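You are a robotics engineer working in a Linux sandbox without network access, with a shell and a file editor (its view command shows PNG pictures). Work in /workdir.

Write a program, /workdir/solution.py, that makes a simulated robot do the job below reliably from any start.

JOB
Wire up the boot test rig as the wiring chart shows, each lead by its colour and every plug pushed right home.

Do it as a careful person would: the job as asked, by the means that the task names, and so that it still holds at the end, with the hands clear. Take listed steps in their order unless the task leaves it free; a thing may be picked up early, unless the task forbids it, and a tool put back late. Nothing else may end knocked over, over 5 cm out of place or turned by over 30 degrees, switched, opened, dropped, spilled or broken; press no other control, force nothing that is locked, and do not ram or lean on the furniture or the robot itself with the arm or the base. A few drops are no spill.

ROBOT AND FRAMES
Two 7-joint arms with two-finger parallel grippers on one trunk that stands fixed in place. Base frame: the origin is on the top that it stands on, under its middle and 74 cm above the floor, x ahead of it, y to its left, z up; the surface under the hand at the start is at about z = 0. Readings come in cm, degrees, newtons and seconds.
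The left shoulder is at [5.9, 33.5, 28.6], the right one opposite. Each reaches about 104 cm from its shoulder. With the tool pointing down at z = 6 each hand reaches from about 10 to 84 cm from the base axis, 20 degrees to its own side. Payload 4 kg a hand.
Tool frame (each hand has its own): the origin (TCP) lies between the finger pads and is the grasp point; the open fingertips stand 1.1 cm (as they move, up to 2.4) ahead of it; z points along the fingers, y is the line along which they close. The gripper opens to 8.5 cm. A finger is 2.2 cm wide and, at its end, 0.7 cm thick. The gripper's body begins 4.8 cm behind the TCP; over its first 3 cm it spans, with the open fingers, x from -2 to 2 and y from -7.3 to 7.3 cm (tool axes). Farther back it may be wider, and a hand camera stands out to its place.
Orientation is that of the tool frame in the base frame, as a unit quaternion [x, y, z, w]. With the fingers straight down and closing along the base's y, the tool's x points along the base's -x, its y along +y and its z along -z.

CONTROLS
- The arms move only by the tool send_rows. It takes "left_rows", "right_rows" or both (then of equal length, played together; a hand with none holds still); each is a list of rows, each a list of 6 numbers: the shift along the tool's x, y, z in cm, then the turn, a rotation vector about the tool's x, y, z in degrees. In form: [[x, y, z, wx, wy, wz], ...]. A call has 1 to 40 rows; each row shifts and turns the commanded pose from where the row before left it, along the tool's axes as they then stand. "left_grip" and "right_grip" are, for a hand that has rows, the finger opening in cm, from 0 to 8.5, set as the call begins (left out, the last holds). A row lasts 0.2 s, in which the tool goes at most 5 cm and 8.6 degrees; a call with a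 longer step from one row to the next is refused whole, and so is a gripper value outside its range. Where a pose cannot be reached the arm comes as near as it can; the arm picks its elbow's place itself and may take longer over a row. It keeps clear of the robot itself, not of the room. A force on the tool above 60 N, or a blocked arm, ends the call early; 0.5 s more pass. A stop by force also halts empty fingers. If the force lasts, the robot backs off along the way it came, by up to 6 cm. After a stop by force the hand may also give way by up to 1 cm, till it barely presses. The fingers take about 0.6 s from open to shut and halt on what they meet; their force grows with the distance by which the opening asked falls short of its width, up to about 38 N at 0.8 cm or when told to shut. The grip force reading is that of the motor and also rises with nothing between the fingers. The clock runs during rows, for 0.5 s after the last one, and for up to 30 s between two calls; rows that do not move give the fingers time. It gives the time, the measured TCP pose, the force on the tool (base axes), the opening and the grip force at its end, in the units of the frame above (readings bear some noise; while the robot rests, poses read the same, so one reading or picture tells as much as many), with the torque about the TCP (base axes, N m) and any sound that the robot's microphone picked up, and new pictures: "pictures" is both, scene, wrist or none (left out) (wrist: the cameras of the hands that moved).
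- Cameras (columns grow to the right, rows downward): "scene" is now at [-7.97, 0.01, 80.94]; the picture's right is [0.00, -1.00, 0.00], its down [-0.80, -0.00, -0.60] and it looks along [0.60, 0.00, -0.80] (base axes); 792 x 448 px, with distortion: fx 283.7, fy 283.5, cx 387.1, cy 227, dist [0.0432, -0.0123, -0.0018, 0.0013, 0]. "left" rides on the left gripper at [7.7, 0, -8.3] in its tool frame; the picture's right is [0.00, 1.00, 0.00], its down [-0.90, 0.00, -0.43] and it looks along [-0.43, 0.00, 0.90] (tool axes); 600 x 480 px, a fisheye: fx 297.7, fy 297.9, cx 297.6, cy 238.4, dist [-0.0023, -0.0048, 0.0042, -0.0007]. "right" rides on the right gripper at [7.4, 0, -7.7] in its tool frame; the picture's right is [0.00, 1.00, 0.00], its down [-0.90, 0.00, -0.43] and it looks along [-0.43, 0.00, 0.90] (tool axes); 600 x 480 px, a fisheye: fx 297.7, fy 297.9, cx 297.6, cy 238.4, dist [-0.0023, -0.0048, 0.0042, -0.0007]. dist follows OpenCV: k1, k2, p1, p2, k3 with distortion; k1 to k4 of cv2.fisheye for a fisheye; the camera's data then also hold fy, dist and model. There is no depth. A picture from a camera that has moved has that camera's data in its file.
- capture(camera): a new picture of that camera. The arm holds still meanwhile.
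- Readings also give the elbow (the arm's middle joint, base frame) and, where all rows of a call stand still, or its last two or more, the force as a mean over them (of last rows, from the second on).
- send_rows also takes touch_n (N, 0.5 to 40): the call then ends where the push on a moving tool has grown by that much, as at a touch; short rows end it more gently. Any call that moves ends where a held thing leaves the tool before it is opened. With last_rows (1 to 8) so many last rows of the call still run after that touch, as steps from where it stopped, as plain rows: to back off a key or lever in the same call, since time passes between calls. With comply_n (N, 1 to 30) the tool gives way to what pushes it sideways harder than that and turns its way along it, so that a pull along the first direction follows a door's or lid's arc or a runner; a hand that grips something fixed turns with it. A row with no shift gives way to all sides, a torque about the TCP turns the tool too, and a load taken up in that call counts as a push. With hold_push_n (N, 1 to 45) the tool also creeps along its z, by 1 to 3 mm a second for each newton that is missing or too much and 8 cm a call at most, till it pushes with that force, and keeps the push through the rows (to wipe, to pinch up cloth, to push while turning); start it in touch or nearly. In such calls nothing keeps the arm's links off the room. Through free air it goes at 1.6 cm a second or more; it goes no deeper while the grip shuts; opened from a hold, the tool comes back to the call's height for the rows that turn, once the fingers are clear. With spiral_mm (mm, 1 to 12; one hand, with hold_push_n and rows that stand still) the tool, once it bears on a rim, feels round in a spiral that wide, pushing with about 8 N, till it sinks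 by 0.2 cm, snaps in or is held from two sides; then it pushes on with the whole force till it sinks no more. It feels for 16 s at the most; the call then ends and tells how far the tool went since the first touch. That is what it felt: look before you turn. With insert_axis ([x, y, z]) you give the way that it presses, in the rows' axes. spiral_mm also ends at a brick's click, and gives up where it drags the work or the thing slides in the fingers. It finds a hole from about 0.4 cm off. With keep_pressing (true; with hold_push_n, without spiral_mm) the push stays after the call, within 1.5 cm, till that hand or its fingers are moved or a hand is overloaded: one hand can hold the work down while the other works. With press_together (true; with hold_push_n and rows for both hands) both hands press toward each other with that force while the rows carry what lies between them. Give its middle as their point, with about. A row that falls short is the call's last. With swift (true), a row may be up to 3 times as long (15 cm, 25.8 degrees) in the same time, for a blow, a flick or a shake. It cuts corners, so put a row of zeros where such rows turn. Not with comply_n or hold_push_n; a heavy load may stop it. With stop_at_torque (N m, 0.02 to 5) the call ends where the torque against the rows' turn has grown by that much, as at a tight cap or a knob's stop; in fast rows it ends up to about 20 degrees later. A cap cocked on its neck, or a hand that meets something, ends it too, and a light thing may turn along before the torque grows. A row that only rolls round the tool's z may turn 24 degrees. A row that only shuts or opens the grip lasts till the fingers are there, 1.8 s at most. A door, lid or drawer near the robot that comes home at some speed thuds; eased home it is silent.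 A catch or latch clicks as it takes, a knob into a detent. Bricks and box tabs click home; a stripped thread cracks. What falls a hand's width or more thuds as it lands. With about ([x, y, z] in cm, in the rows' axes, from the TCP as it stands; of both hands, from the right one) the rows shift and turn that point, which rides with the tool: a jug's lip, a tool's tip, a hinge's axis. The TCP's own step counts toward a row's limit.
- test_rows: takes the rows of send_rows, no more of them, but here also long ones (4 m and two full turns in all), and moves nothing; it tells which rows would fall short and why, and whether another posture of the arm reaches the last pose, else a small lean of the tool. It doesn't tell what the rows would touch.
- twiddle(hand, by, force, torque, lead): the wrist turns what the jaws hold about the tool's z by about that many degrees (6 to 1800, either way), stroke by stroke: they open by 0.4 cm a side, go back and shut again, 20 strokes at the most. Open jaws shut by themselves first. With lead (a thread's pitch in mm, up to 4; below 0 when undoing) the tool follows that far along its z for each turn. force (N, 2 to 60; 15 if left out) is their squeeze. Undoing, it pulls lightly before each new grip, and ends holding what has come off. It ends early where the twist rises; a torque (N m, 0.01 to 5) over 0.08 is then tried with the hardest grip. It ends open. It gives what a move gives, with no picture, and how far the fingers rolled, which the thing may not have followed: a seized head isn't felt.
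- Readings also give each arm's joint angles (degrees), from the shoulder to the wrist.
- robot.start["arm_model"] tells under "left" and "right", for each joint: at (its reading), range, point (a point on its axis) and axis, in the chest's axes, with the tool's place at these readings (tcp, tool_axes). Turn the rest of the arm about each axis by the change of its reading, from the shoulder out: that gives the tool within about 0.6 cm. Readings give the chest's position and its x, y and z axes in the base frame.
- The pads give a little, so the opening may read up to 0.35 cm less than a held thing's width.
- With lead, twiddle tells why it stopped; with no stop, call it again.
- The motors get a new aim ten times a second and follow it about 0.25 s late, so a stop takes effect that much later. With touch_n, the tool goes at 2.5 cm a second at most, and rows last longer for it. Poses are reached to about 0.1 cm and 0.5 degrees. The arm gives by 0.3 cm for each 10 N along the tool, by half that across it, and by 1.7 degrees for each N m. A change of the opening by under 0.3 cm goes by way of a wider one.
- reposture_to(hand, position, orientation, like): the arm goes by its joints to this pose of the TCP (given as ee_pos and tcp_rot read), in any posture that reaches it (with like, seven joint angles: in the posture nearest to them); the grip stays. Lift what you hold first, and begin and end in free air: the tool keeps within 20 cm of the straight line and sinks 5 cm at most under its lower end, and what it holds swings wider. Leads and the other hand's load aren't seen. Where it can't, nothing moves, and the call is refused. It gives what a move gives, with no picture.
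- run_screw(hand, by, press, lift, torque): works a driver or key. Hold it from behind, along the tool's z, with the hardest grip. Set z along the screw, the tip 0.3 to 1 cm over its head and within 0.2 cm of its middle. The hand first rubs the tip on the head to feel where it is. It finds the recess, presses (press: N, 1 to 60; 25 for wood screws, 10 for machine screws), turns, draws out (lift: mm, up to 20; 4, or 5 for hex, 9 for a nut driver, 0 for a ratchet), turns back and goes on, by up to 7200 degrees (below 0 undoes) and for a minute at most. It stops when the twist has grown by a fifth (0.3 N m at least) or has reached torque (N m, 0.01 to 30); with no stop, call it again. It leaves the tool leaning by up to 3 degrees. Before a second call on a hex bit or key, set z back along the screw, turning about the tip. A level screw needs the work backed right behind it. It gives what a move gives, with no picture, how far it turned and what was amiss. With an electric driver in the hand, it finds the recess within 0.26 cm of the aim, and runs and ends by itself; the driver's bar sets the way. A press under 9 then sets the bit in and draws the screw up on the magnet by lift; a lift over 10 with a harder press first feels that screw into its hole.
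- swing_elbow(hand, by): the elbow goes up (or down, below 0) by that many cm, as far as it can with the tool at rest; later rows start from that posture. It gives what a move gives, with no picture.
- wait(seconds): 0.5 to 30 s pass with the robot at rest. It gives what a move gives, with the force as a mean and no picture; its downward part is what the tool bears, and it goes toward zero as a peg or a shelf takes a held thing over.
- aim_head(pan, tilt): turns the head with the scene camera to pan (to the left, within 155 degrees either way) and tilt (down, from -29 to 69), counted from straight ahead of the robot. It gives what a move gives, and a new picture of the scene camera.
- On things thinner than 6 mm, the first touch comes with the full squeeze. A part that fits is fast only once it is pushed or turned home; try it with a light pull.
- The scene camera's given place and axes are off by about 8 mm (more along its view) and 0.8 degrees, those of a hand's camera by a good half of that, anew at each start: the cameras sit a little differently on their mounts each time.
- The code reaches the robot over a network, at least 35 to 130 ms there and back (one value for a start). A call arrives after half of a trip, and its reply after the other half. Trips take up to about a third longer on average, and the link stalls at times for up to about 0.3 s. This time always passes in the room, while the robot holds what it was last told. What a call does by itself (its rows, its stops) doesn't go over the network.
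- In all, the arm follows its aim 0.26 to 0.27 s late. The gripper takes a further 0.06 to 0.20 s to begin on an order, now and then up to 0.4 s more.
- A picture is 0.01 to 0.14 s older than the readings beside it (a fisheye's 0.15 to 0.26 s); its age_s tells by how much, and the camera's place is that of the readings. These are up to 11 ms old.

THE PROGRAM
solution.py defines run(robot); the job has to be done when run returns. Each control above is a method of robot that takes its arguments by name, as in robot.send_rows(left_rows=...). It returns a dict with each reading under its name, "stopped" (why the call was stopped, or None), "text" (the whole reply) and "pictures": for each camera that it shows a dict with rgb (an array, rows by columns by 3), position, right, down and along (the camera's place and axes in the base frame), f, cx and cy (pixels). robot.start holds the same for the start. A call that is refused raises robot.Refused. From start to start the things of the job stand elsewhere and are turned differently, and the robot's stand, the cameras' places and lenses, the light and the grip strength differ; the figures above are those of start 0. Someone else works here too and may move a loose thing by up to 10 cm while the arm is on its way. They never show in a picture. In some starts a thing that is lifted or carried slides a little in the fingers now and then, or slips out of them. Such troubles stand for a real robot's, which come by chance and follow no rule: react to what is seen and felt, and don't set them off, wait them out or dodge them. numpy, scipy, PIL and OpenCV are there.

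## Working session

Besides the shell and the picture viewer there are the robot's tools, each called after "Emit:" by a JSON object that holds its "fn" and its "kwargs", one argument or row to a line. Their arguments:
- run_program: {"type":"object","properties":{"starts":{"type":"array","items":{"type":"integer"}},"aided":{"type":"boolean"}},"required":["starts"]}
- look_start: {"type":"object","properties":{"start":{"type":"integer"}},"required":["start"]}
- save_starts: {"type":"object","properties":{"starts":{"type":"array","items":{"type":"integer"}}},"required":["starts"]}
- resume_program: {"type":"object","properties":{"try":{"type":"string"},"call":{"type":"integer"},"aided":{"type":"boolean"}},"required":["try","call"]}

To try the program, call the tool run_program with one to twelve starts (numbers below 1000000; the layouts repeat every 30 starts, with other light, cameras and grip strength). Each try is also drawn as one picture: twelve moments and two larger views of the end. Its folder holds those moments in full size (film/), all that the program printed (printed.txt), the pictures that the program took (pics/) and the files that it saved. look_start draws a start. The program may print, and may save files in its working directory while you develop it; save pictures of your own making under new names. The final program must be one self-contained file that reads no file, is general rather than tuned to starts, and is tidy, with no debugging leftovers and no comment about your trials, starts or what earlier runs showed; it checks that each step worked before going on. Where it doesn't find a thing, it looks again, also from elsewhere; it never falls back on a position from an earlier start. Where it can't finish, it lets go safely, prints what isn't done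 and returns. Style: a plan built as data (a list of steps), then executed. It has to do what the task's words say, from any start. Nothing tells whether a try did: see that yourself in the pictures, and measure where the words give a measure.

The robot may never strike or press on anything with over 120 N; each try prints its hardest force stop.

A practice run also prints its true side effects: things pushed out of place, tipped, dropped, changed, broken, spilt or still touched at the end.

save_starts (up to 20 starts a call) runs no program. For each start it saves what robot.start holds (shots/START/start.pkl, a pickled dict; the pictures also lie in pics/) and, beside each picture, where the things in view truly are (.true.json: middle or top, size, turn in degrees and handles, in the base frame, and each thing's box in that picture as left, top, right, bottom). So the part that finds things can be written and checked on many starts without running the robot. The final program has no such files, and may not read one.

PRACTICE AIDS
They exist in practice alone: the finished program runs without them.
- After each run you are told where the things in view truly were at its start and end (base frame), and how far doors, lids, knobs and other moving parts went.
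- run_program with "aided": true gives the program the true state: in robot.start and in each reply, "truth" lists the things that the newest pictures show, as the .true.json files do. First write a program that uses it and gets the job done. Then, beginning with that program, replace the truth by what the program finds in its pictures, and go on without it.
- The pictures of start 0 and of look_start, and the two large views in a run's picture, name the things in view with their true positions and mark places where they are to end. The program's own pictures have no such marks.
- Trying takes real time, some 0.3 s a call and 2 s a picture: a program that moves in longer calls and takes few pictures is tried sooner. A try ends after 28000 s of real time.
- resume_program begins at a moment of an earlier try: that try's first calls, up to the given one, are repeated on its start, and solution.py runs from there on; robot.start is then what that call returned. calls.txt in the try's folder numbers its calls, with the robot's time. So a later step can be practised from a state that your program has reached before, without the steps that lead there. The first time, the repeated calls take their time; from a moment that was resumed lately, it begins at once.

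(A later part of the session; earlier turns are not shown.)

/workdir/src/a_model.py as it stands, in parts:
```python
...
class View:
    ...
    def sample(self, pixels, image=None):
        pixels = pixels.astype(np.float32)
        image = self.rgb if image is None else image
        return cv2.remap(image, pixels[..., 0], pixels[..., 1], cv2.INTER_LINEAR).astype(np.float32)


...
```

Emit:
{"fn": "run_program", "kwargs": {
  "starts": [312,313,317,323,325,329],
  "aided": true
}}

```text
start 312: the program ran to its end; ended at 826 s after 422 calls; force stops 0; side effects: none; picture: runs/054_start312/film.png
truly, at the start (base frame, cm): black lead middle [26.7, 25.5, 0.2]; black banana plug middle [37.0, 29.8, 0.6], turned -91.0 degrees; black banana plug middle [36.8, 20.8, 0.6], turned -91.0 degrees; red lead middle [27.4, 8.9, 0.2]; red banana plug middle [35.7, 16.3, 0.6], turned -72.0 degrees; red banana plug middle [38.5, 7.7, 0.6], turned -72.0 degrees; blue lead middle [29.4, -11.7, 0.2]; blue slim usb plug middle [39.8, -9.4, 0.4], turned -103.0 degrees; blue wide usb plug middle [38.0, -18.3, 0.5], turned -103.0 degrees; white lead middle [21.8, -34.5, 0.2]; white slim usb plug middle [30.4, -28.1, 0.4], turned -78.0 degrees; white wide usb plug middle [32.4, -36.9, 0.5], turned -78.0 degrees
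truly, at the end (base frame, cm): black lead middle [34.7, 13.4, 2.8]; black banana plug middle [44.0, 21.9, 5.0], turned -90.0 degrees; black banana plug middle [44.0, 5.0, 5.0], turned -90.0 degrees; red lead middle [34.7, 8.8, 2.6]; red banana plug middle [43.9, 17.1, 5.0], turned -90.0 degrees; red banana plug middle [44.0, 0.5, 5.0], turned -90.0 degrees; blue lead middle [34.2, -11.2, 3.2]; blue slim usb plug middle [43.5, -5.6, 5.1], turned -89.0 degrees; blue wide usb plug middle [43.6, -16.6, 5.1], turned -89.0 degrees; white lead middle [34.2, -27.5, 3.2]; white slim usb plug middle [43.5, -21.4, 5.1], turned -89.0 degrees; white wide usb plug middle [43.6, -33.5, 5.1], turned -90.0 degrees
All eight plugs are home.
UPSET supply + -15 0.3
UPSET meter IN 15 0.3
UPSET meter OUT 15 0.3
UPSET tester USB 15 0.3
UPSET supply - 0 1.55
UPSET charger 5V 0 0.85
flagged ['charger 5V', 'meter IN', 'meter OUT', 'supply -', 'tester USB']
Plug black into supply -: its plug lay out of reach
left set()

start 313: the program ran to its end; ended at 726 s after 400 calls; force stops 0; side effects: none; picture: runs/054_start313/film.png
truly, at the start (base frame, cm): black lead middle [21.1, 31.0, 0.2]; black banana plug middle [32.1, 32.5, 0.6], turned -106.0 degrees; black banana plug middle [29.6, 23.8, 0.6], turned -106.0 degrees; red lead middle [29.3, 13.9, 0.2]; red banana plug middle [37.8, 21.2, 0.6], turned -73.0 degrees; red banana plug middle [40.4, 12.6, 0.6], turned -73.0 degrees; blue lead middle [23.2, -6.7, 0.2]; blue slim usb plug middle [32.6, -1.6, 0.4], turned -86.0 degrees; blue wide usb plug middle [33.4, -10.5, 0.5], turned -86.0 degrees; white lead middle [15.9, -18.3, 0.2]; white slim usb plug middle [25.3, -13.3, 0.4], turned -87.0 degrees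; white wide usb plug middle [25.9, -22.3, 0.5], turned -87.0 degrees
truly, at the end (base frame, cm): black lead middle [34.7, 18.3, 2.7]; black banana plug middle [44.0, 26.9, 5.0], turned -90.0 degrees; black banana plug middle [44.0, 10.0, 5.0], turned -90.0 degrees; red lead middle [34.7, 13.7, 2.6]; red banana plug middle [43.9, 22.1, 5.0], turned -90.0 degrees; red banana plug middle [43.9, 5.5, 5.0], turned -90.0 degrees; blue lead middle [34.2, -6.1, 3.0]; blue slim usb plug middle [43.5, -0.5, 5.0], turned -90.0 degrees; blue wide usb plug middle [43.6, -11.6, 5.1], turned -90.0 degrees; white lead middle [34.3, -22.5, 3.1]; white slim usb plug middle [43.5, -16.4, 5.1], turned -90.0 degrees; white wide usb plug middle [43.6, -28.5, 5.1], turned -90.0 degrees
All eight plugs are home.
UPSET meter OUT -15 0.3
UPSET tester + 15 0.3
UPSET tester USB 15 0.3
UPSET supply + -15 0.3
UPSET supply - 0 1.55
UPSET meter IN 0 0.55
flagged ['meter OUT', 'supply -', 'tester USB']
Plug black into supply -: its plug lay out of reach
Plug black into supply -: its plug lay out of reach
left set()

start 317: the program ran to its end; ended at 885 s after 469 calls; force stops 0; side effects: none; picture: runs/054_start317/film.png
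truly, at the start (base frame, cm): black lead middle [14.5, 15.2, 0.2]; black banana plug middle [20.1, 24.9, 0.6], turned -54.0 degrees; black banana plug middle [25.4, 17.6, 0.6], turned -54.0 degrees; red lead middle [18.4, -4.8, 0.3]; red banana plug middle [24.3, 4.6, 0.6], turned -56.0 degrees; red banana plug middle [29.4, -2.8, 0.6], turned -56.0 degrees; blue lead middle [12.5, -8.8, 0.2]; blue slim usb plug middle [22.0, -3.8, 0.4], turned -87.0 degrees; blue wide usb plug middle [22.6, -12.8, 0.5], turned -87.0 degrees; white lead middle [20.1, -19.2, 0.2]; white slim usb plug middle [30.0, -15.0, 0.4], turned -92.0 degrees; white wide usb plug middle [29.7, -24.0, 0.5], turned -92.0 degrees
truly, at the end (base frame, cm): black lead middle [24.8, 13.5, 2.5]; black banana plug middle [34.0, 21.9, 5.0], turned -90.0 degrees; black banana plug middle [34.0, 5.0, 5.0], turned -90.0 degrees; red lead middle [24.8, 8.4, 2.6]; red banana plug middle [34.0, 17.1, 5.0], turned -90.0 degrees; red banana plug middle [34.0, 0.5, 5.0], turned -90.0 degrees; blue lead middle [24.2, -11.0, 3.2]; blue slim usb plug middle [33.5, -5.5, 5.1], turned -90.0 degrees; blue wide usb plug middle [33.6, -16.6, 5.1], turned -90.0 degrees; white lead middle [24.3, -27.5, 3.0]; white slim usb plug middle [33.5, -21.4, 5.0], turned -90.0 degrees; white wide usb plug middle [33.6, -33.5, 5.1], turned -90.0 degrees
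All eight plugs are home.
UPSET tester USB 15 0.3
UPSET charger 5V -15 0.3
UPSET meter IN -15 0.3
UPSET meter OUT 15 0.3
UPSET tester - 0 1.45
UPSET supply + 0 1.55
flagged ['charger 5V', 'meter IN', 'meter OUT', 'supply +', 'tester -', 'tester USB']
Plug black into tester -: its plug lay out of reach
Plug red into supply +: the right arm was stopped in row 2 (right hand): the force on the tool changed by as much as was asked; the commanded pose now lies on the row's line, as far along as the tool got
left set()

start 323: the program ran to its end; ended at 825 s after 465 calls; force stops 0; side effects: none; picture: runs/054_start323/film.png
truly, at the start (base frame, cm): black lead middle [19.9, 15.5, 0.3]; black banana plug middle [28.6, 22.4, 0.6], turned -75.0 degrees; black banana plug middle [30.9, 13.7, 0.6], turned -75.0 degrees; red lead middle [21.2, 12.0, 0.2]; red banana plug middle [31.0, 17.3, 0.6], turned -85.0 degrees; red banana plug middle [31.8, 8.3, 0.6], turned -85.0 degrees; blue lead middle [24.1, -2.8, 0.2]; blue slim usb plug middle [34.8, -3.6, 0.4], turned -119.0 degrees; blue wide usb plug middle [30.5, -11.5, 0.5], turned -119.0 degrees; white lead middle [23.7, -26.8, 0.2]; white slim usb plug middle [30.5, -18.6, 0.4], turned -65.0 degrees; white wide usb plug middle [34.5, -26.6, 0.5], turned -65.0 degrees
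truly, at the end (base frame, cm): black lead middle [29.7, 18.5, 2.8]; black banana plug middle [38.9, 26.9, 5.0], turned -90.0 degrees; black banana plug middle [39.0, 10.0, 5.0], turned -90.0 degrees; red lead middle [29.7, 14.0, 2.6]; red banana plug middle [39.0, 22.1, 5.0], turned -90.0 degrees; red banana plug middle [39.0, 5.5, 5.0], turned -90.0 degrees; blue lead middle [29.3, -6.0, 2.9]; blue slim usb plug middle [38.5, -0.5, 5.0], turned -90.0 degrees; blue wide usb plug middle [38.6, -11.6, 5.1], turned -90.0 degrees; white lead middle [29.3, -22.4, 2.7]; white slim usb plug middle [38.5, -16.4, 5.0], turned -90.0 degrees; white wide usb plug middle [38.6, -28.5, 5.0], turned -90.0 degrees
All eight plugs are home.
UPSET meter IN 15 0.3
UPSET charger 5V 15 0.3
UPSET tester USB -15 0.3
UPSET supply - -15 0.3
UPSET tester - 0 1.45
UPSET tester + 0 1.45
flagged ['charger 5V', 'meter IN', 'tester +', 'tester -', 'tester USB']
Plug red into tester +: its plug couldn't be gripped in the socket
Plug white into meter IN: its plug couldn't be gripped in the socket
left set()

start 325: the program ran to its end; ended at 712 s after 378 calls; force stops 0; side effects: none; picture: runs/054_start325/film.png
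truly, at the start (base frame, cm): black lead middle [18.0, 14.9, 0.2]; black banana plug middle [26.9, 21.5, 0.6], turned -77.0 degrees; black banana plug middle [28.9, 12.7, 0.6], turned -77.0 degrees; red lead middle [23.8, -0.4, 0.2]; red banana plug middle [34.9, -0.3, 0.6], turned -113.0 degrees; red banana plug middle [31.3, -8.6, 0.6], turned -113.0 degrees; blue lead middle [28.7, -17.5, 0.2]; blue slim usb plug middle [39.4, -18.0, 0.4], turned -118.0 degrees; blue wide usb plug middle [35.3, -26.1, 0.5], turned -118.0 degrees; white lead middle [24.3, -33.7, 0.2]; white slim usb plug middle [35.0, -32.8, 0.4], turned -110.0 degrees; white wide usb plug middle [32.1, -41.3, 0.5], turned -110.0 degrees
truly, at the end (base frame, cm): black lead middle [34.7, 8.3, 2.6]; black banana plug middle [43.9, 16.9, 5.0], turned -90.0 degrees; black banana plug middle [44.0, 0.0, 5.0], turned -90.0 degrees; red lead middle [34.7, 3.9, 2.5]; red banana plug middle [43.9, 12.1, 5.0], turned -89.0 degrees; red banana plug middle [44.0, -4.5, 5.0], turned -90.0 degrees; blue lead middle [34.2, -16.1, 3.1]; blue slim usb plug middle [43.5, -10.5, 5.0], turned -90.0 degrees; blue wide usb plug middle [43.6, -21.6, 5.1], turned -90.0 degrees; white lead middle [34.3, -32.5, 3.0]; white slim usb plug middle [43.5, -26.4, 5.0], turned -90.0 degrees; white wide usb plug middle [43.6, -38.5, 5.1], turned -90.0 degrees
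All eight plugs are home.
UPSET supply - 15 0.3
UPSET meter OUT 15 0.3
UPSET supply + 15 0.3
UPSET tester USB 15 0.3
UPSET tester + 0 1.45
UPSET meter IN 0 0.55
flagged ['meter OUT', 'tester +', 'tester USB']
Plug red into tester +: its plug lay out of reach
left set()

start 329: the program ran to its end; ended at 687 s after 377 calls; force stops 0; side effects: none; picture: runs/054_start329/film.png
truly, at the start (base frame, cm): black lead middle [21.5, 31.9, 0.2]; black banana plug middle [32.6, 32.2, 0.6], turned -113.0 degrees; black banana plug middle [29.2, 23.9, 0.6], turned -113.0 degrees; red lead middle [28.4, 18.1, 0.2]; red banana plug middle [39.5, 19.0, 0.6], turned -109.0 degrees; red banana plug middle [36.5, 10.5, 0.6], turned -109.0 degrees; blue lead middle [26.9, -7.0, 0.2]; blue slim usb plug middle [36.8, -2.9, 0.4], turned -92.0 degrees; blue wide usb plug middle [36.5, -11.9, 0.5], turned -92.0 degrees; white lead middle [24.3, -22.0, 0.2]; white slim usb plug middle [35.0, -22.2, 0.4], turned -116.0 degrees; white wide usb plug middle [31.2, -30.3, 0.5], turned -116.0 degrees
truly, at the end (base frame, cm): black lead middle [34.7, 18.4, 2.7]; black banana plug middle [43.9, 26.9, 5.0], turned -90.0 degrees; black banana plug middle [44.0, 10.0, 5.0], turned -90.0 degrees; red lead middle [34.8, 13.8, 2.6]; red banana plug middle [44.0, 22.1, 5.0], turned -90.0 degrees; red banana plug middle [44.0, 5.5, 5.0], turned -90.0 degrees; blue lead middle [34.2, -6.1, 3.1]; blue slim usb plug middle [43.5, -0.5, 5.0], turned -90.0 degrees; blue wide usb plug middle [43.6, -11.6, 5.1], turned -90.0 degrees; white lead middle [34.3, -22.4, 2.9]; white slim usb plug middle [43.5, -16.4, 5.0], turned -90.0 degrees; white wide usb plug middle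 [43.6, -28.5, 5.1], turned -91.0 degrees
All eight plugs are home.
UPSET tester USB -15 0.3
UPSET meter IN -15 0.3
UPSET meter OUT -15 0.3
UPSET supply - -15 0.3
UPSET tester - 0 1.55
UPSET charger 5V 0 0.75
flagged ['meter IN', 'meter OUT', 'tester -', 'tester USB']
left set()
```

```bash
cd /workdir && cp tmp/final_v4.py solution.py
```

```text
(no output)
```

```bash
cd /workdir && for s in 312 313 317 323 325 329; do echo == $s; grep -a -E 'UPSET|flagged|^Plug|GAP|in socket|> push_again|> shift' runs/054_start$s/log.txt | awk '/UPSET/{f=1} f' | sed 's/np.float32//; s/tilt.*//' | cut -c1-150; done | head -150
```

```text
== 312
UPSET supply + -15 0.3
UPSET meter IN 15 0.3
UPSET meter OUT 15 0.3
UPSET tester USB 15 0.3
UPSET supply - 0 1.55
UPSET charger 5V 0 0.85
     in socket red ((0.97), 0.1, 'true banana err [0.05 0.05 0.04] -0.0 
     in socket black ((0.89), 0.05, 'true banana err [0.09 0.04 0.04] -4.0 
     in socket black ((0.67), 0.8, 'true banana err [-0.03 -1.48  4.44] -12.0 
     in socket black None
     in socket black None
     in socket blue ((0.95), 0.0, 'true slim err [0.26 0.07 0.04] -1.0 
     in socket red ((0.95), 0.0, 'true banana err [0.04 0.05 0.04] -0.0 
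     in socket blue ((0.96), 0.1, 'true wide err [0.14 0.07 0.04] -3.0 
     in socket blue ((0.95), 0.05, 'true slim err [0.22 0.08 0.04] 3.0 
     in socket white ((0.95), 0.1, 'true slim err [0.16 0.09 0.04] 3.0 
     in socket blue ((0.97), 0.15, 'true wide err [0.09 0.08 0.04] 1.0 
     in socket blue ((0.95), 0.25, 'true slim err [0.02 0.12 0.04] -1.0 
     in socket blue ((0.96), 0.1, 'true wide err [0.14 0.07 0.04] 1.0 
     in socket blue ((0.96), 0.25, 'true slim err [0.02 0.12 0.04] -1.0 
     in socket white ((0.93), 0.25, 'true slim err [0.01 0.12 0.04] -1.0 
     in socket white ((0.92), 0.25, 'true wide err [0.04 0.02 0.04] -1.0 
     in socket blue ((0.97), 0.15, 'true wide err [0.09 0.08 0.04] 1.0 
     in socket blue ((0.94), 0.05, 'true slim err [0.22 0.08 0.04] -1.0 
     in socket white ((0.95), 0.05, 'true slim err [0.21 0.08 0.04] 3.0 
     in socket blue ((0.98), 0.15, 'true wide err [0.09 0.08 0.04] 1.0 
     in socket blue ((0.96), 0.2, 'true slim err [0.07 0.11 0.04] -1.0 
     in socket white ((0.95), 0.3, 'true slim err [-0.04  0.13  0.04] 3.0 
     in socket blue ((0.95), 0.1, 'true wide err [0.14 0.07 0.04] 1.0 
     in socket white ((0.93), 0.05, 'true slim err [0.21 0.08 0.04] -1.0 
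     in socket white ((0.94), 0.2, 'true wide err [0.09 0.02 0.04] -1.0 
     in socket blue ((0.94), 0.15, 'true wide err [0.09 0.08 0.04] -3.0 
     in socket white ((0.94), 0.0, 'true slim err [0.26 0.07 0.04] -1.0 
     in socket blue ((0.97), 0.15, 'true wide err [0.09 0.08 0.04] 1.0 
     in socket blue ((0.94), 0.2, 'true slim err [0.07 0.11 0.04] -1.0 
     in socket white ((0.94), 0.0, 'true slim err [0.26 0.07 0.04] 3.0 
     in socket blue ((0.98), 0.15, 'true wide err [0.09 0.08 0.04] 1.0 
     in socket white ((0.92), 0.25, 'true wide err [0.04 0.02 0.04] -1.0 
     in socket white ((0.92), 0.05, 'true slim err [0.21 0.08 0.04] -1.0 
     in socket white ((0.96), 0.25, 'true wide err [0.04 0.02 0.04] -1.0 
     in socket white ((0.94), 0.05, 'true slim err [0.21 0.08 0.04] -1.0 
     in socket white ((0.95), 0.25, 'true wide err [0.04 0.02 0.04] -1.0 
     in socket blue ((0.94), 0.2, 'true wide err [0.04 0.08 0.04] -3.0 
flagged ['charger 5V', 'meter IN', 'meter OUT', 'supply -', 'tester USB']
     in socket black None
   > shift supply - by_cable=False 
Plug black into supply -: its plug lay out of reach
     in socket black None
     GAP supply - | -0.107 | snap | [[1.49, -0.01, 0.08]]
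     in socket blue ((0.95), 0.05, 'true slim err [0.22 0.08 0.04] -1.0 
   > push_again tester USB 
     GAP tester USB | -0.094 | None | [[0.4, -0.07, 0.29]]
     in socket blue ((0.98), 0.15, 'true wide err [0.09 0.1  0.04] -2.0 
   > push_again meter OUT 
     GAP meter OUT | -0.052 | None | [[0.36, -0.16, 0.26]]
     in socket white ((0.94), 0.05, 'true slim err [0.21 0.08 0.04] 3.0 
   > push_again meter IN 
     GAP meter IN | -0.095 | None | [[0.32, -0.15, 0.21]]
     in socket white ((0.95), 0.2, 'true wide err [0.09 0.05 0.04] -0.0 
   > push_again charger 5V 
     GAP charger 5V | -0.049 | None | [[0.44, 0.02, 0.24]]
     in socket red ((0.97), 0.1, 'true banana err [0.05 0.05 0.04] -0.0 
     in socket black ((0.89), 0.05, 'true banana err [0.09 0.04 0.04] -4.0 
     in socket black ((0.95), 0.0, 'true banana err [0.05 0.05 0.04] -0.0 
     in socket red ((0.92), 0.1, 'true banana err [-0.06  0.05  0.04] -0.0 
     in socket blue ((0.98), 0.1, 'true slim err [ 0.01  0.12 -0.06] -1.0 
     in socket blue ((0.94), 0.1, 'true wide err [ 0.    0.02 -0.06] 3.0 
     in socket white ((0.94), 0.0, 'true wide err [ 0.09  0.05 -0.06] -0.0 
     in socket white ((0.95), 0.05, 'true slim err [ 0.05  0.02 -0.06] -1.0 
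== 313
UPSET meter OUT -15 0.3
UPSET tester + 15 0.3
UPSET tester USB 15 0.3
UPSET supply + -15 0.3
UPSET supply - 0 1.55
UPSET meter IN 0 0.55
     in socket red ((0.95), 0.1, 'true banana err [-0.01 -0.02 -0.04] 0.9 
     in socket black None
     in socket black ((0.89), 0.05, 'true banana err [ 0.03 -0.04 -0.04] -0.1 
     in socket black None
     in socket black None
     in socket blue ((0.98), 0.4, 'true slim err [-0.21  0.07 -0.04] 1.9 
     in socket blue ((0.98), 0.2, 'true wide err [-0.03 -0.09 -0.14] -1.1 
     in socket red ((0.97), 0.2, 'true banana err [-0.12 -0.05 -0.04] -1.1 
     in socket blue ((0.96), 0.1, 'true slim err [ 0.08 -0.01 -0.04] -2.1 
     in socket red ((0.95), 0.1, 'true banana err [-0.02 -0.06 -0.04] -1.1 
     in socket blue ((0.98), 0.2, 'true slim err [-0.01  0.02 -0.04] 1.9 
     in socket blue ((0.98), 0.15, 'true wide err [ 0.02 -0.08 -0.14] -1.1 
     in socket white ((0.96), 0.0, 'true slim err [ 0.03 -0.04 -0.14] 3.9 
     in socket blue ((0.98), 0.15, 'true slim err [ 0.04  0.01 -0.04] 1.9 
     in socket blue ((0.97), 0.2, 'true wide err [-0.03 -0.09 -0.14] -1.1 
     in socket blue ((0.96), 0.1, 'true slim err [ 0.08 -0.01 -0.04] 1.9 
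     in socket white ((0.93), 0.05, 'true wide err [-0.03 -0.04 -0.14] -0.1 
     in socket blue ((0.97), 0.25, 'true wide err [-0.08 -0.1  -0.14] -1.1 
     in socket blue ((0.95), 0.15, 'true slim err [ 0.04  0.01 -0.04] -2.1 
     in socket blue ((0.98), 0.15, 'true wide err [ 0.02 -0.08 -0.14] -1.1 
     in socket blue ((0.97), 0.2, 'true slim err [-0.01  0.02 -0.04] 1.9 
     in socket blue ((0.98), 0.15, 'true wide err [ 0.02 -0.08 -0.14] -1.1 
flagged ['meter OUT', 'supply -', 'tester USB']
     in socket black None
   > shift supply - by_cable=False 
Plug black into supply -: its plug lay out of reach
     in socket black None
   > shift supply - by_cable=False 
Plug black into supply -: its plug lay out of reach
     in socket black None
     GAP supply - | -0.016 | snap | [[0.81, 0.0, 0.01]]
     in socket blue ((0.98), 0.25, 'true wide err [-0.08 -0.1  -0.14] -1.1 
   > push_again meter OUT 
     GAP meter OUT | 0.054 | None | [[0.37, 0.1, 0.27]]
     in socket blue ((0.97), 0.15, 'true slim err [ 0.04  0.01 -0.04] 1.9 
   > push_again tester USB 
     GAP tester USB | -0.020 | None | [[0.21, 0.01, 0.06]]
     in socket red ((0.96), 0.1, 'true banana err [-0.01 -0.04 -0.04] -0.1 
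     in socket black ((0.93), 0.05, 'true banana err [ 0.05 -0.04 -0.04] -0.1 
     in socket black ((0.89), 0.05, 'true banana err [ 0.03 -0.04 -0.04] -0.1 
     in socket blue ((0.98), 0.0, 'true slim err [ 0.04 -0.04 -0.04] -0.1 
     in socket blue ((0.96), 0.0, 'true wide err [ 0.03 -0.04 -0.14] -0.1 
     in socket red ((0.96), 0.1, 'true banana err [-0.02 -0.04 -0.04] -0.1 
     in socket white ((0.96), 0.0, 'true wide err [ 0.02 -0.04 -0.14] -0.1 
     in socket white ((0.91), 0.0, 'true slim err [ 0.03 -0.04 -0.14] -0.1 
== 317
UPSET tester USB 15 0.3
UPSET charger 5V -15 0.3
UPSET meter IN -15 0.3
UPSET meter OUT 15 0.3
UPSET tester - 0 1.45
UPSET supply + 0 1.55
     in socket red None
     in socket black ((0.95), 0.0, 'true banana err [ 0.04 -0.02  0.06] 0.0 
     in socket black None
     in socket red None
     in socket black None
     in socket red ((0.95), 0.05, 'true banana err [ 0.09 -0.02  0.06] 0.0 
     in socket red None
     in socket red None
     in socket blue ((0.97), 0.15, 'true slim err [ 0.11 -0.02 -0.04] 1.0 
     in socket black None
     in socket blue ((0.97), 0.1, 'true slim err [ 0.16 -0.03 -0.04] 1.0 
     in socket black None
     in socket red None
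     in socket black None
     in socket blue ((0.97), 0.2, 'true slim err [ 0.06 -0.   -0.04] 1.0 
     in socket white ((0.97), 0.2, 'true slim err [ 0.07 -0.08  0.06] 1.0 
     in socket blue ((0.98), 0.2, 'true wide err [0.07 0.07 0.06] -1.0 
     in socket blue ((0.98), 0.15, 'true slim err [ 0.11 -0.02 -0.04] 1.0 
     in socket blue ((0.98), 0.2, 'true wide err [0.07 0.07 0.06] -1.0 
     in socket black None
     in socket blue ((0.96), 0.1, 'true slim err [ 0.16 -0.03 -0.04] 1.0 
```

```bash
cd /workdir && awk '/flagged/{f=1} f' runs/054_start323/log.txt | grep -a -v -E '> (loose_plugs|plug_in|overview)' | sed 's/np.float32//; s/tilt.*//; s/q \[[^]]*\]//' | cut -c1-170 | head -150; echo; awk '/flagged/{f=1} f' runs/054_start317/log.txt | grep -a -B14 -A6 'right arm was stopped' | sed 's/np.float32//; s/tilt.*//; s/q \[[^]]*\]//' | cut -c1-170
```

```text
flagged ['charger 5V', 'meter IN', 'tester +', 'tester -', 'tester USB']
   > socket_order 
     order ['tester +', 'tester -', 'tester USB', 'meter IN', 'charger 5V']
   > connect tester + 
      .  536.3 r n9 [38.93 10.04 16.84] yaw 0 w 2.6 F [-0.6 -0.8  0.3] 
      .  537.8 r n1 [38.83 10.15 16.85] yaw 0 w 2.6 F [ 0.1 -0.2 -0.1]  SNAP 57
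     plug tester + banana [39.56  5.12  0.6 ] -18 score 0.99 true banana err [ 0.56 -0.56 -3.1 ] -9.9 
     in socket red ((0.85), 0.25, 'true banana err [ 0.72 -0.17  1.37] -8.0 
   > push_again tester + 
   > park right
      .  541.1 r n7 [41.97  0.29 38.94] yaw 0 w 3.0 F [-0.2 -0.2  0.1] 
      .  550.0 l n29 [37.61  6.22  8.79] yaw -16 w 2.16 F [-0.5  1.9  0. ] 
      .  551.6 l n5 [37.54  6.21  6.89] yaw -16 w 2.16 F [-0.9  0.3  0. ] 
      .  552.8 l n1 [37.54  6.2   6.89] yaw -16 w 0.0 F [-0.1 -0.1 -0.2] 
      .  553.9 l n1 [37.55  6.2   6.88] yaw -16 w 2.21 F [-0.5  0.   1.5] 
      .  555.5 l n5 [36.96  6.22 14.91] yaw -16 w 2.21 F [-0.8 -0.2  0.1] 
   > shift tester + by_cable=True 
      .  564.4 l n2 [35.54  6.44 16.43] yaw -20 w 2.21 F [-1.   0.3  0.6] 
   > take 0.4 
      .  566.5 l n8 [35.38  6.4   3.68] yaw -20 w 1.4 F [-0.8  0.   0.4] 
      .  567.9 l n4 [35.54  6.5   2.87] yaw -20 w 1.4 F [-0.1  0.2  0.7] 
      .  568.9 l n1 [35.49  6.5   2.84] yaw -20 w 0.73 F [-1.1  0.2  0.4] 
      .  570.3 l n6 [35.52  6.5   2.5 ] yaw -20 w 0.59 F [-1.   0.8 -0.5]  STOP stopped in row 5 (left hand): the held thing left the tool; the comman
      .  571.4 l n1 [35.52  6.53  2.5 ] yaw -20 w 0.58 F [-0.8  1.1  0.2] 
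     took True aim [35.48  6.43  2.36]
      .  573.9 l n5 [31.7   5.24  3.15] yaw -5 w 0.58 F [-0.3 -0.5 -0.7] 
      .  574.6 l n1 [31.65  5.18  3.27] yaw -5 w 0.58 F [ 0.  -0.8  0.6] 
      .  576.5 l n5 [31.69  5.15  2.42] yaw -5 w 0.58 F [ 0.2  0.6 -0.1]  STOP stopped in row 5 (left hand): the force on the tool changed by as much
      .  577.5 l n1 [31.69  5.14  2.43] yaw -5 w 1.42 F [0.4 0.5 0.5] 
      .  579.2 l n5 [31.09  5.23 10.45] yaw -5 w 1.42 F [ 0.2  0.1 -0.4] 
   < shift cpu 7.9
Plug red into tester +: its plug couldn't be gripped in the socket
   > steady 
      .  580.3 l n1 [31.08  5.24 10.44] yaw -5 w 2.6 F [0.7 0.  0.8] 
      .  581.1 l n1 [31.05  5.12 11.53] yaw -5 w 2.6 F [ 0.8  0.  -0.3] 
   > connect tester + 
      .  582.7 l n5 [39.12  2.25 17.03] yaw -0 w 2.6 F [ 0.2  0.3 -0.6] 
      .  583.5 l n1 [39.13  2.27 16.95] yaw 0 w 2.6 F [ 0.2  1.2 -0.8]  SNAP 58
     plug tester + banana [36.39  3.29  0.6 ] -25 score 0.98 true banana err [ 0.11 -0.06  0.  ] -0.6 
     in socket red None
      .  586.8 l n8 [34.43  4.16 11.38] yaw -24 w 2.2 F [0.9 1.2 0.2] 
      .  587.6 l n1 [34.43  4.17 11.4 ] yaw -24 w 2.2 F [-0.4  0.2 -0.6]  SNAP 59
   > take 1.2 
      .  589.3 l n5 [34.47  4.11  3.91] yaw -24 w 2.2 F [ 0.  -0.5  1.2] 
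      .  590.9 l n5 [34.58  4.24  2.9 ] yaw -25 w 2.2 F [ 0.2 -0.1  0.7] 
      .  591.9 l n1 [34.59  4.24  2.91] yaw -25 w 1.47 F [-0.1 -0.4  0.3] 
      .  593.4 l n6 [34.6   4.28  2.56] yaw -25 w 1.47 F [-1.1 -0.1  0.7]  STOP stopped in row 5 (left hand): the force on the tool changed by as much
      .  594.1 l n1 [34.58  4.26  3.1 ] yaw -25 w 1.47 F [0.4 0.4 0.9] 
      .  595.1 l n1 [34.58  4.26  3.1 ] yaw -25 w 1.12 F [0.  0.5 0.2] 
      .  597.8 l n8 [34.5   4.08  2.54] yaw -25 w 1.17 F [-0.6  1.6  8.9] 
      .  599.2 l n1 [34.51  4.09  2.54] yaw -25 w 1.17 F [-0.5  0.3  8.8] 
     took True aim [34.51  4.18  2.49]
      .  599.9 l n1 [34.51  4.09  2.54] yaw -25 w 1.17 F [-0.1 -0.3  7.9]  SNAP 60
     COVERED red banana 0.000 snap 60
      .  605.1 l n10 [35.88  5.59  6.7 ] yaw -0 w 1.17 F [-0.1 -0.7  0.8] 
      .  605.8 l n1 [35.97  5.48  6.91] yaw -0 w 1.17 F [ 0.3  0.7 -0.2] 
      .  606.6 l n1 [35.95  5.51  7.02] yaw -0 w 1.17 F [-0.3  0.1  0. ] 
   > push_home tester + False 
      .  613.0 l n2 [38.86  5.48  6.93] yaw 0 w 1.17 F [-1.3  0.1 -0.6]  STOP stopped in row 2 (left hand): it sank and bears again, or is held from HEARD snap TEXT time:
     GAP tester + | -0.572 | snap | [[1.45, -0.01, -0.02]]
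      .  614.5 l n13 [38.86  5.48  6.92] yaw -0 w 1.17 F [ 0.2 -0.1  0.8]  STOP stopped in row 5 (left hand): the force on the tool changed by as much
      .  615.4 l n1 [38.85  5.48  6.92] yaw -0 w 2.23 F [-0.4  0.2  0.5] 
      .  617.0 l n5 [38.29  5.49 14.97] yaw -0 w 2.23 F [-0.5  0.9  0.6] 
   > connect tester - 
      .  618.4 l n4 [39.   15.02 16.97] yaw -0 w 2.63 F [-0.1 -0.4  0.5] 
      .  619.2 l n1 [39.01 15.02 16.96] yaw -0 w 2.63 F [-0.2 -0.4 -1. ]  SNAP 61
     plug tester - banana [37.96  8.55  0.6 ] -33 score 0.98 true banana err [ 0.02 -0.01  0.  ] -0.6 
     in socket black None
      .  622.7 l n9 [35.84  9.83 11.52] yaw -33 w 2.24 F [ 1.  -0.2  0.3] 
      .  623.5 l n1 [35.88  9.88 11.53] yaw -32 w 2.24 F [-0.3 -0.5  0.2]  SNAP 62
   > take 1.2 
      .  625.4 l n5 [35.95  9.89  3.94] yaw -32 w 2.24 F [-0.1  0.1  0.6] 
      .  626.7 l n4 [35.93  9.91  3.04] yaw -32 w 2.24 F [ 0.9 -0.4 -0.4] 
      .  627.7 l n1 [35.93  9.91  3.03] yaw -32 w 1.47 F [ 0.3 -0.3 -0.4] 
      .  629.2 l n6 [36.01  9.88  2.63] yaw -32 w 1.47 F [ 0.3 -0.2  0. ]  STOP stopped in row 5 (left hand): the force on the tool changed by as much
      .  630.0 l n1 [35.96  9.9   3.19] yaw -32 w 1.47 F [-0.5  0.4  0.7] 
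      .  630.7 l n1 [35.96  9.88  3.18] yaw -32 w 1.1 F [-0.2 -0.5  0.8] 
      .  632.9 l n8 [35.96  9.77  2.64] yaw -32 w 1.17 F [-1.   0.5 11.9] 
      .  633.9 l n1 [35.97  9.79  2.64] yaw -32 w 1.17 F [-1.1  2.6 12.3] 
     took True aim [35.95  9.85  2.58]
      .  634.6 l n1 [35.97  9.79  2.64] yaw -32 w 1.17 F [-0.6  1.4 11. ]  SNAP 63
     COVERED black banana 0.000 snap 63
      .  640.5 l n12 [35.63 10.07  6.77] yaw -0 w 1.17 F [-0.5  0.5 -0.2] 
      .  641.2 l n1 [35.61  9.96  7.1 ] yaw -0 w 1.17 F [-0.3 -0.1  0.1] 
   > push_home tester - False 
      .  647.3 l n2 [38.33  9.95  7.07] yaw -0 w 1.17 F [-1.4  0.8  0.4]  STOP stopped in row 2 (left hand): it sank and bears again, or is held from HEARD snap TEXT time
     GAP tester - | -0.326 | snap | [[1.29, -0.05, -0.01]]
      .  648.6 l n13 [38.32  9.95  7.07] yaw -0 w 1.17 F [-0.6  0.4  0.1]  STOP stopped in row 4 (left hand): the force on the tool changed by as much
      .  649.6 l n1 [38.32  9.95  7.07] yaw -0 w 2.16 F [-0.2 -0.4  0.2] 
      .  651.2 l n5 [37.74  9.94 15.06] yaw -0 w 2.16 F [ 1.1  0.4 -0.9] 
   > connect tester USB 
      .  652.8 l n5 [39.01 -0.19 17.02] yaw -0 w 2.57 F [-0.7 -0.9 -0.6] 
      .  653.6 l n1 [39.02 -0.16 16.97] yaw 0 w 2.57 F [0.2 0.6 0.8]  SNAP 64
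     plug tester USB slim [39.86 -0.2   0.4 ] -14 score 0.87 true slim err [ 0.01  0.25 -4.6 ] 0.4 
     in socket blue ((0.97), 0.2, 'true slim err [ 0.05 -0.05  0.07] 2.0 
   > push_again tester USB 
      .  656.7 l n9 [37.54  0.04  8.83] yaw -12 w 2.29 F [ 0.8 -0.4 -0.2] 
      .  658.2 l n5 [37.56 -0.01  6.84] yaw -12 w 2.29 F [ 0.   1.3 -0.7] 
      .  659.2 l n1 [37.58  0.    6.86] yaw -12 w 1.29 F [ 0.4  2.2 -0.1] 
      .  661.5 l n5 [37.54 -0.54  6.88] yaw -0 w 1.29 F [ 0.9  0.  -2.4] 
   > push_home tester USB True 
      .  668.6 l n2 [38.87 -0.57  6.9 ] yaw 0 w 1.29 F [-0.6 -0.2  0.4]  STOP stopped in row 2 (left hand): it sank and bears again, or is held from TEXT time: 668.6 | le
     GAP tester USB | -0.821 | None | [[1.32, -0.02, -0.01]]
      .  670.2 l n13 [38.86 -0.57  6.9 ] yaw 0 w 1.29 F [1.  0.1 0.2]  STOP stopped in row 5 (left hand): the force on the tool changed by as much
      .  671.9 l n1 [38.86 -0.56  6.82] yaw 0 w 2.28 F [0.7 0.3 0.8] 
      .  673.5 l n5 [38.29 -0.54 14.84] yaw 0 w 2.28 F [-0.7  0.  -0.3] 
   > connect meter IN 
   > park left
      .  675.3 l n6 [42.   -0.04 39.91] yaw 0 w 3.0 F [-0.1 -0.2 -0.4] 
      .  680.5 r n10 [ 38.88 -14.36  16.89] yaw 0 w 2.57 F [0.  0.5 0.1] 
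      .  681.2 r n1 [ 38.91 -14.4   16.92] yaw 0 w 2.57 F [ 0.3 -0.2  0.1]  SNAP 65
     in socket white ((0.93), 0.2, 'true slim err [0.04 0.07 0.07] -1.0 
   > push_again meter IN 
   > park right
      .  683.9 r n6 [ 41.87 -14.34  40.1 ] yaw 0 w 2.99 F [-0.4  0.  -0.4] 
      .  694.3 l n37 [ 37.36 -16.84   8.87] yaw 12 w 2.3 F [ 0.5  0.1 -0.9] 
      .  695.9 l n5 [ 37.46 -16.86   6.85] yaw 12 w 2.3 F [ 0.  -0.2 -0.4] 
      .  696.9 l n1 [ 37.45 -16.95   6.98] yaw 12 w 1.3 F [-2.7  0.1  1.2] 
      .  698.4 l n1 [ 37.49 -16.95   6.95] yaw 12 w 2.34 F [-1.   0.  -0.1] 
      .  700.0 l n5 [ 36.91 -16.96  14.9 ] yaw 12 w 2.34 F [0.2 0.6 0.5] 
   > shift meter IN by_cable=True 
      .  709.5 l n2 [ 36.43 -18.07  16.44] yaw 15 w 2.34 F [0.2 0.  0.1] 
   > take 0.4 
      .  711.7 l n8 [ 36.49 -18.03   3.78] yaw 15 w 1.38 F [0.  0.4 0.8]  HEARD pop
      .  713.2 l n5 [ 36.48 -18.09   2.8 ] yaw 16 w 1.38 F [-0.1 -0.1 -0.3] 
      .  714.2 l n1 [ 36.49 -18.09   2.8 ] yaw 16 w 0.64 F [ 0.6  0.5 -0.1] 
      .  716.1 l n6 [ 36.43 -18.17   2.44] yaw 16 w 0.64 F [ 0.6 -0.1  1.6]  STOP stopped in row 6 (left hand): the force on the tool changed by as much
      .  717.0 l n1 [ 36.41 -18.12   2.43] yaw 16 w 0.54 F [ 0.  -0.1  0. ] 
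     took True aim [ 36.44 -18.07   2.36]
      .  719.5 l n3 [ 32.44 -17.65   3.17] yaw 9 w 0.54 F [-0.1 -0.2  0.7] 
      .  720.2 l n1 [ 32.46 -17.68   3.27] yaw 9 w 0.54 F [ 0.  -0.1  0.2] 
      .  722.0 l n5 [ 32.51 -17.71   2.41] yaw 9 w 0.54 F [-0.3 -0.6  0.1]  STOP stopped in row 5 (left hand): the force on the tool changed by as much
      .  723.2 l n1 [ 32.51 -17.71   2.42] yaw 9 w 1.35 F [-0.4 -0.6  0.3] 
      .  724.7 l n5 [ 31.87 -17.64  10.41] yaw 9 w 1.35 F [ 0.4 -0.6 -0.1] 
   < shift cpu 8.6
Plug white into meter IN: its plug couldn't be gripped in the socket
   > steady 
      .  725.7 l n1 [ 31.87 -17.64  10.39] yaw 9 w 2.6 F [ 0.2  0.7 -0.5] 
      .  726.5 l n1 [ 31.84 -17.73  11.57] yaw 9 w 2.6 F [ 0.   0.4 -0.3] 
   > connect meter IN 
   > park left
      .  729.0 l n9 [41.97  0.   39.94] yaw 9 w 3.01 F [0.2 0.6 0.1] 
      .  734.9 r n10 [ 39.06 -20.47  17.17] yaw -0 w 2.6 F [ 0.1 -0.8 -0.2] 
      .  735.6 r n1 [ 39.07 -20.47  17.16] yaw -0 w 2.6 F [ 0.5  0.9 -0.2]  SNAP 66
     plug meter IN slim [ 37.48 -17.27   0.4 ] 14 score 0.98 true slim err [ 0.09 -0.02  0.  ] 0.6 
     in socket white None
      .  738.6 r n7 [ 35.32 -17.8   11.29] yaw 13 w 2.33 F [-0.1  0.8  0.1] 
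      .  739.4 r n1 [ 35.35 -17.84  11.32] yaw 13 w 2.33 F [-0.2  0.  -0.5]  SNAP 67
   > take 1.3 
      .  741.0 r n5 [ 35.56 -17.83   3.87] yaw 13 w 2.33 F [ 0.4  1.2 -0.9] 

      .  784.1 r n1 [31.45 16.85  3.18] yaw 29 w 1.53 F [-0.2  0.   0. ] 
      .  785.1 r n1 [31.45 16.9   3.2 ] yaw 29 w 1.1 F [0.4 0.  0.2] 
      .  787.4 r n8 [31.41 16.76  2.63] yaw 29 w 1.16 F [-0.7 -0.1  7.2] 
      .  788.4 r n1 [31.41 16.77  2.62] yaw 30 w 1.16 F [-0.5 -0.1  7.6] 
     took True aim [31.44 16.79  2.56]
      .  789.2 r n1 [31.41 16.77  2.62] yaw 30 w 1.16 F [-1.2 -0.4  6.8]  SNAP 70
     COVERED red banana 0.000 snap 70
      .  790.7 r n14 [30.43 16.13  2.62] yaw 30 w 1.16 F [-2.5 -1.   4.3]  STOP stopped in row 2 (right hand): the force on the tool changed by as muc
   > lay_aside supply + 
      .  804.3 r n15 [16.66 13.17  5.82] yaw -0 w 1.16 F [ 0.2 -0.3 -0.8] 
      .  805.9 r n3 [16.75 13.16  3.14] yaw -0 w 1.16 F [-0.3  0.2 -0.5] 
      .  807.6 r n5 [16.72 13.21  2.63] yaw -0 w 1.16 F [-1.3 -0.2  0.3]  STOP stopped in row 5 (right hand): the force on the tool changed by as muc
      .  809.1 r n1 [16.73 13.22  2.62] yaw -0 w 2.17 F [-0.5 -0.6 -0.3] 
      .  810.7 r n5 [16.09 13.15 10.62] yaw -0 w 2.17 F [0.5 0.9 0.6] 
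Plug red into supply +: the right arm was stopped in row 2 (right hand): the force on the tool changed by as much as was asked; the commanded pose now lies on the row's l
   > steady 
      .  811.7 r n1 [16.13 13.15 10.61] yaw -0 w 2.63 F [-0.4 -0.3  0.3] 
      .  812.5 r n1 [16.14 13.21 11.53] yaw -0 w 2.63 F [-0.7  0.6  0.8] 
   > connect supply + 
   > overview 11.330296173070394 
      .  814.6 r n7 [34.08 11.19 17.08] yaw -0 w 2.63 F [-0.5  0.2 -0.2] 
```

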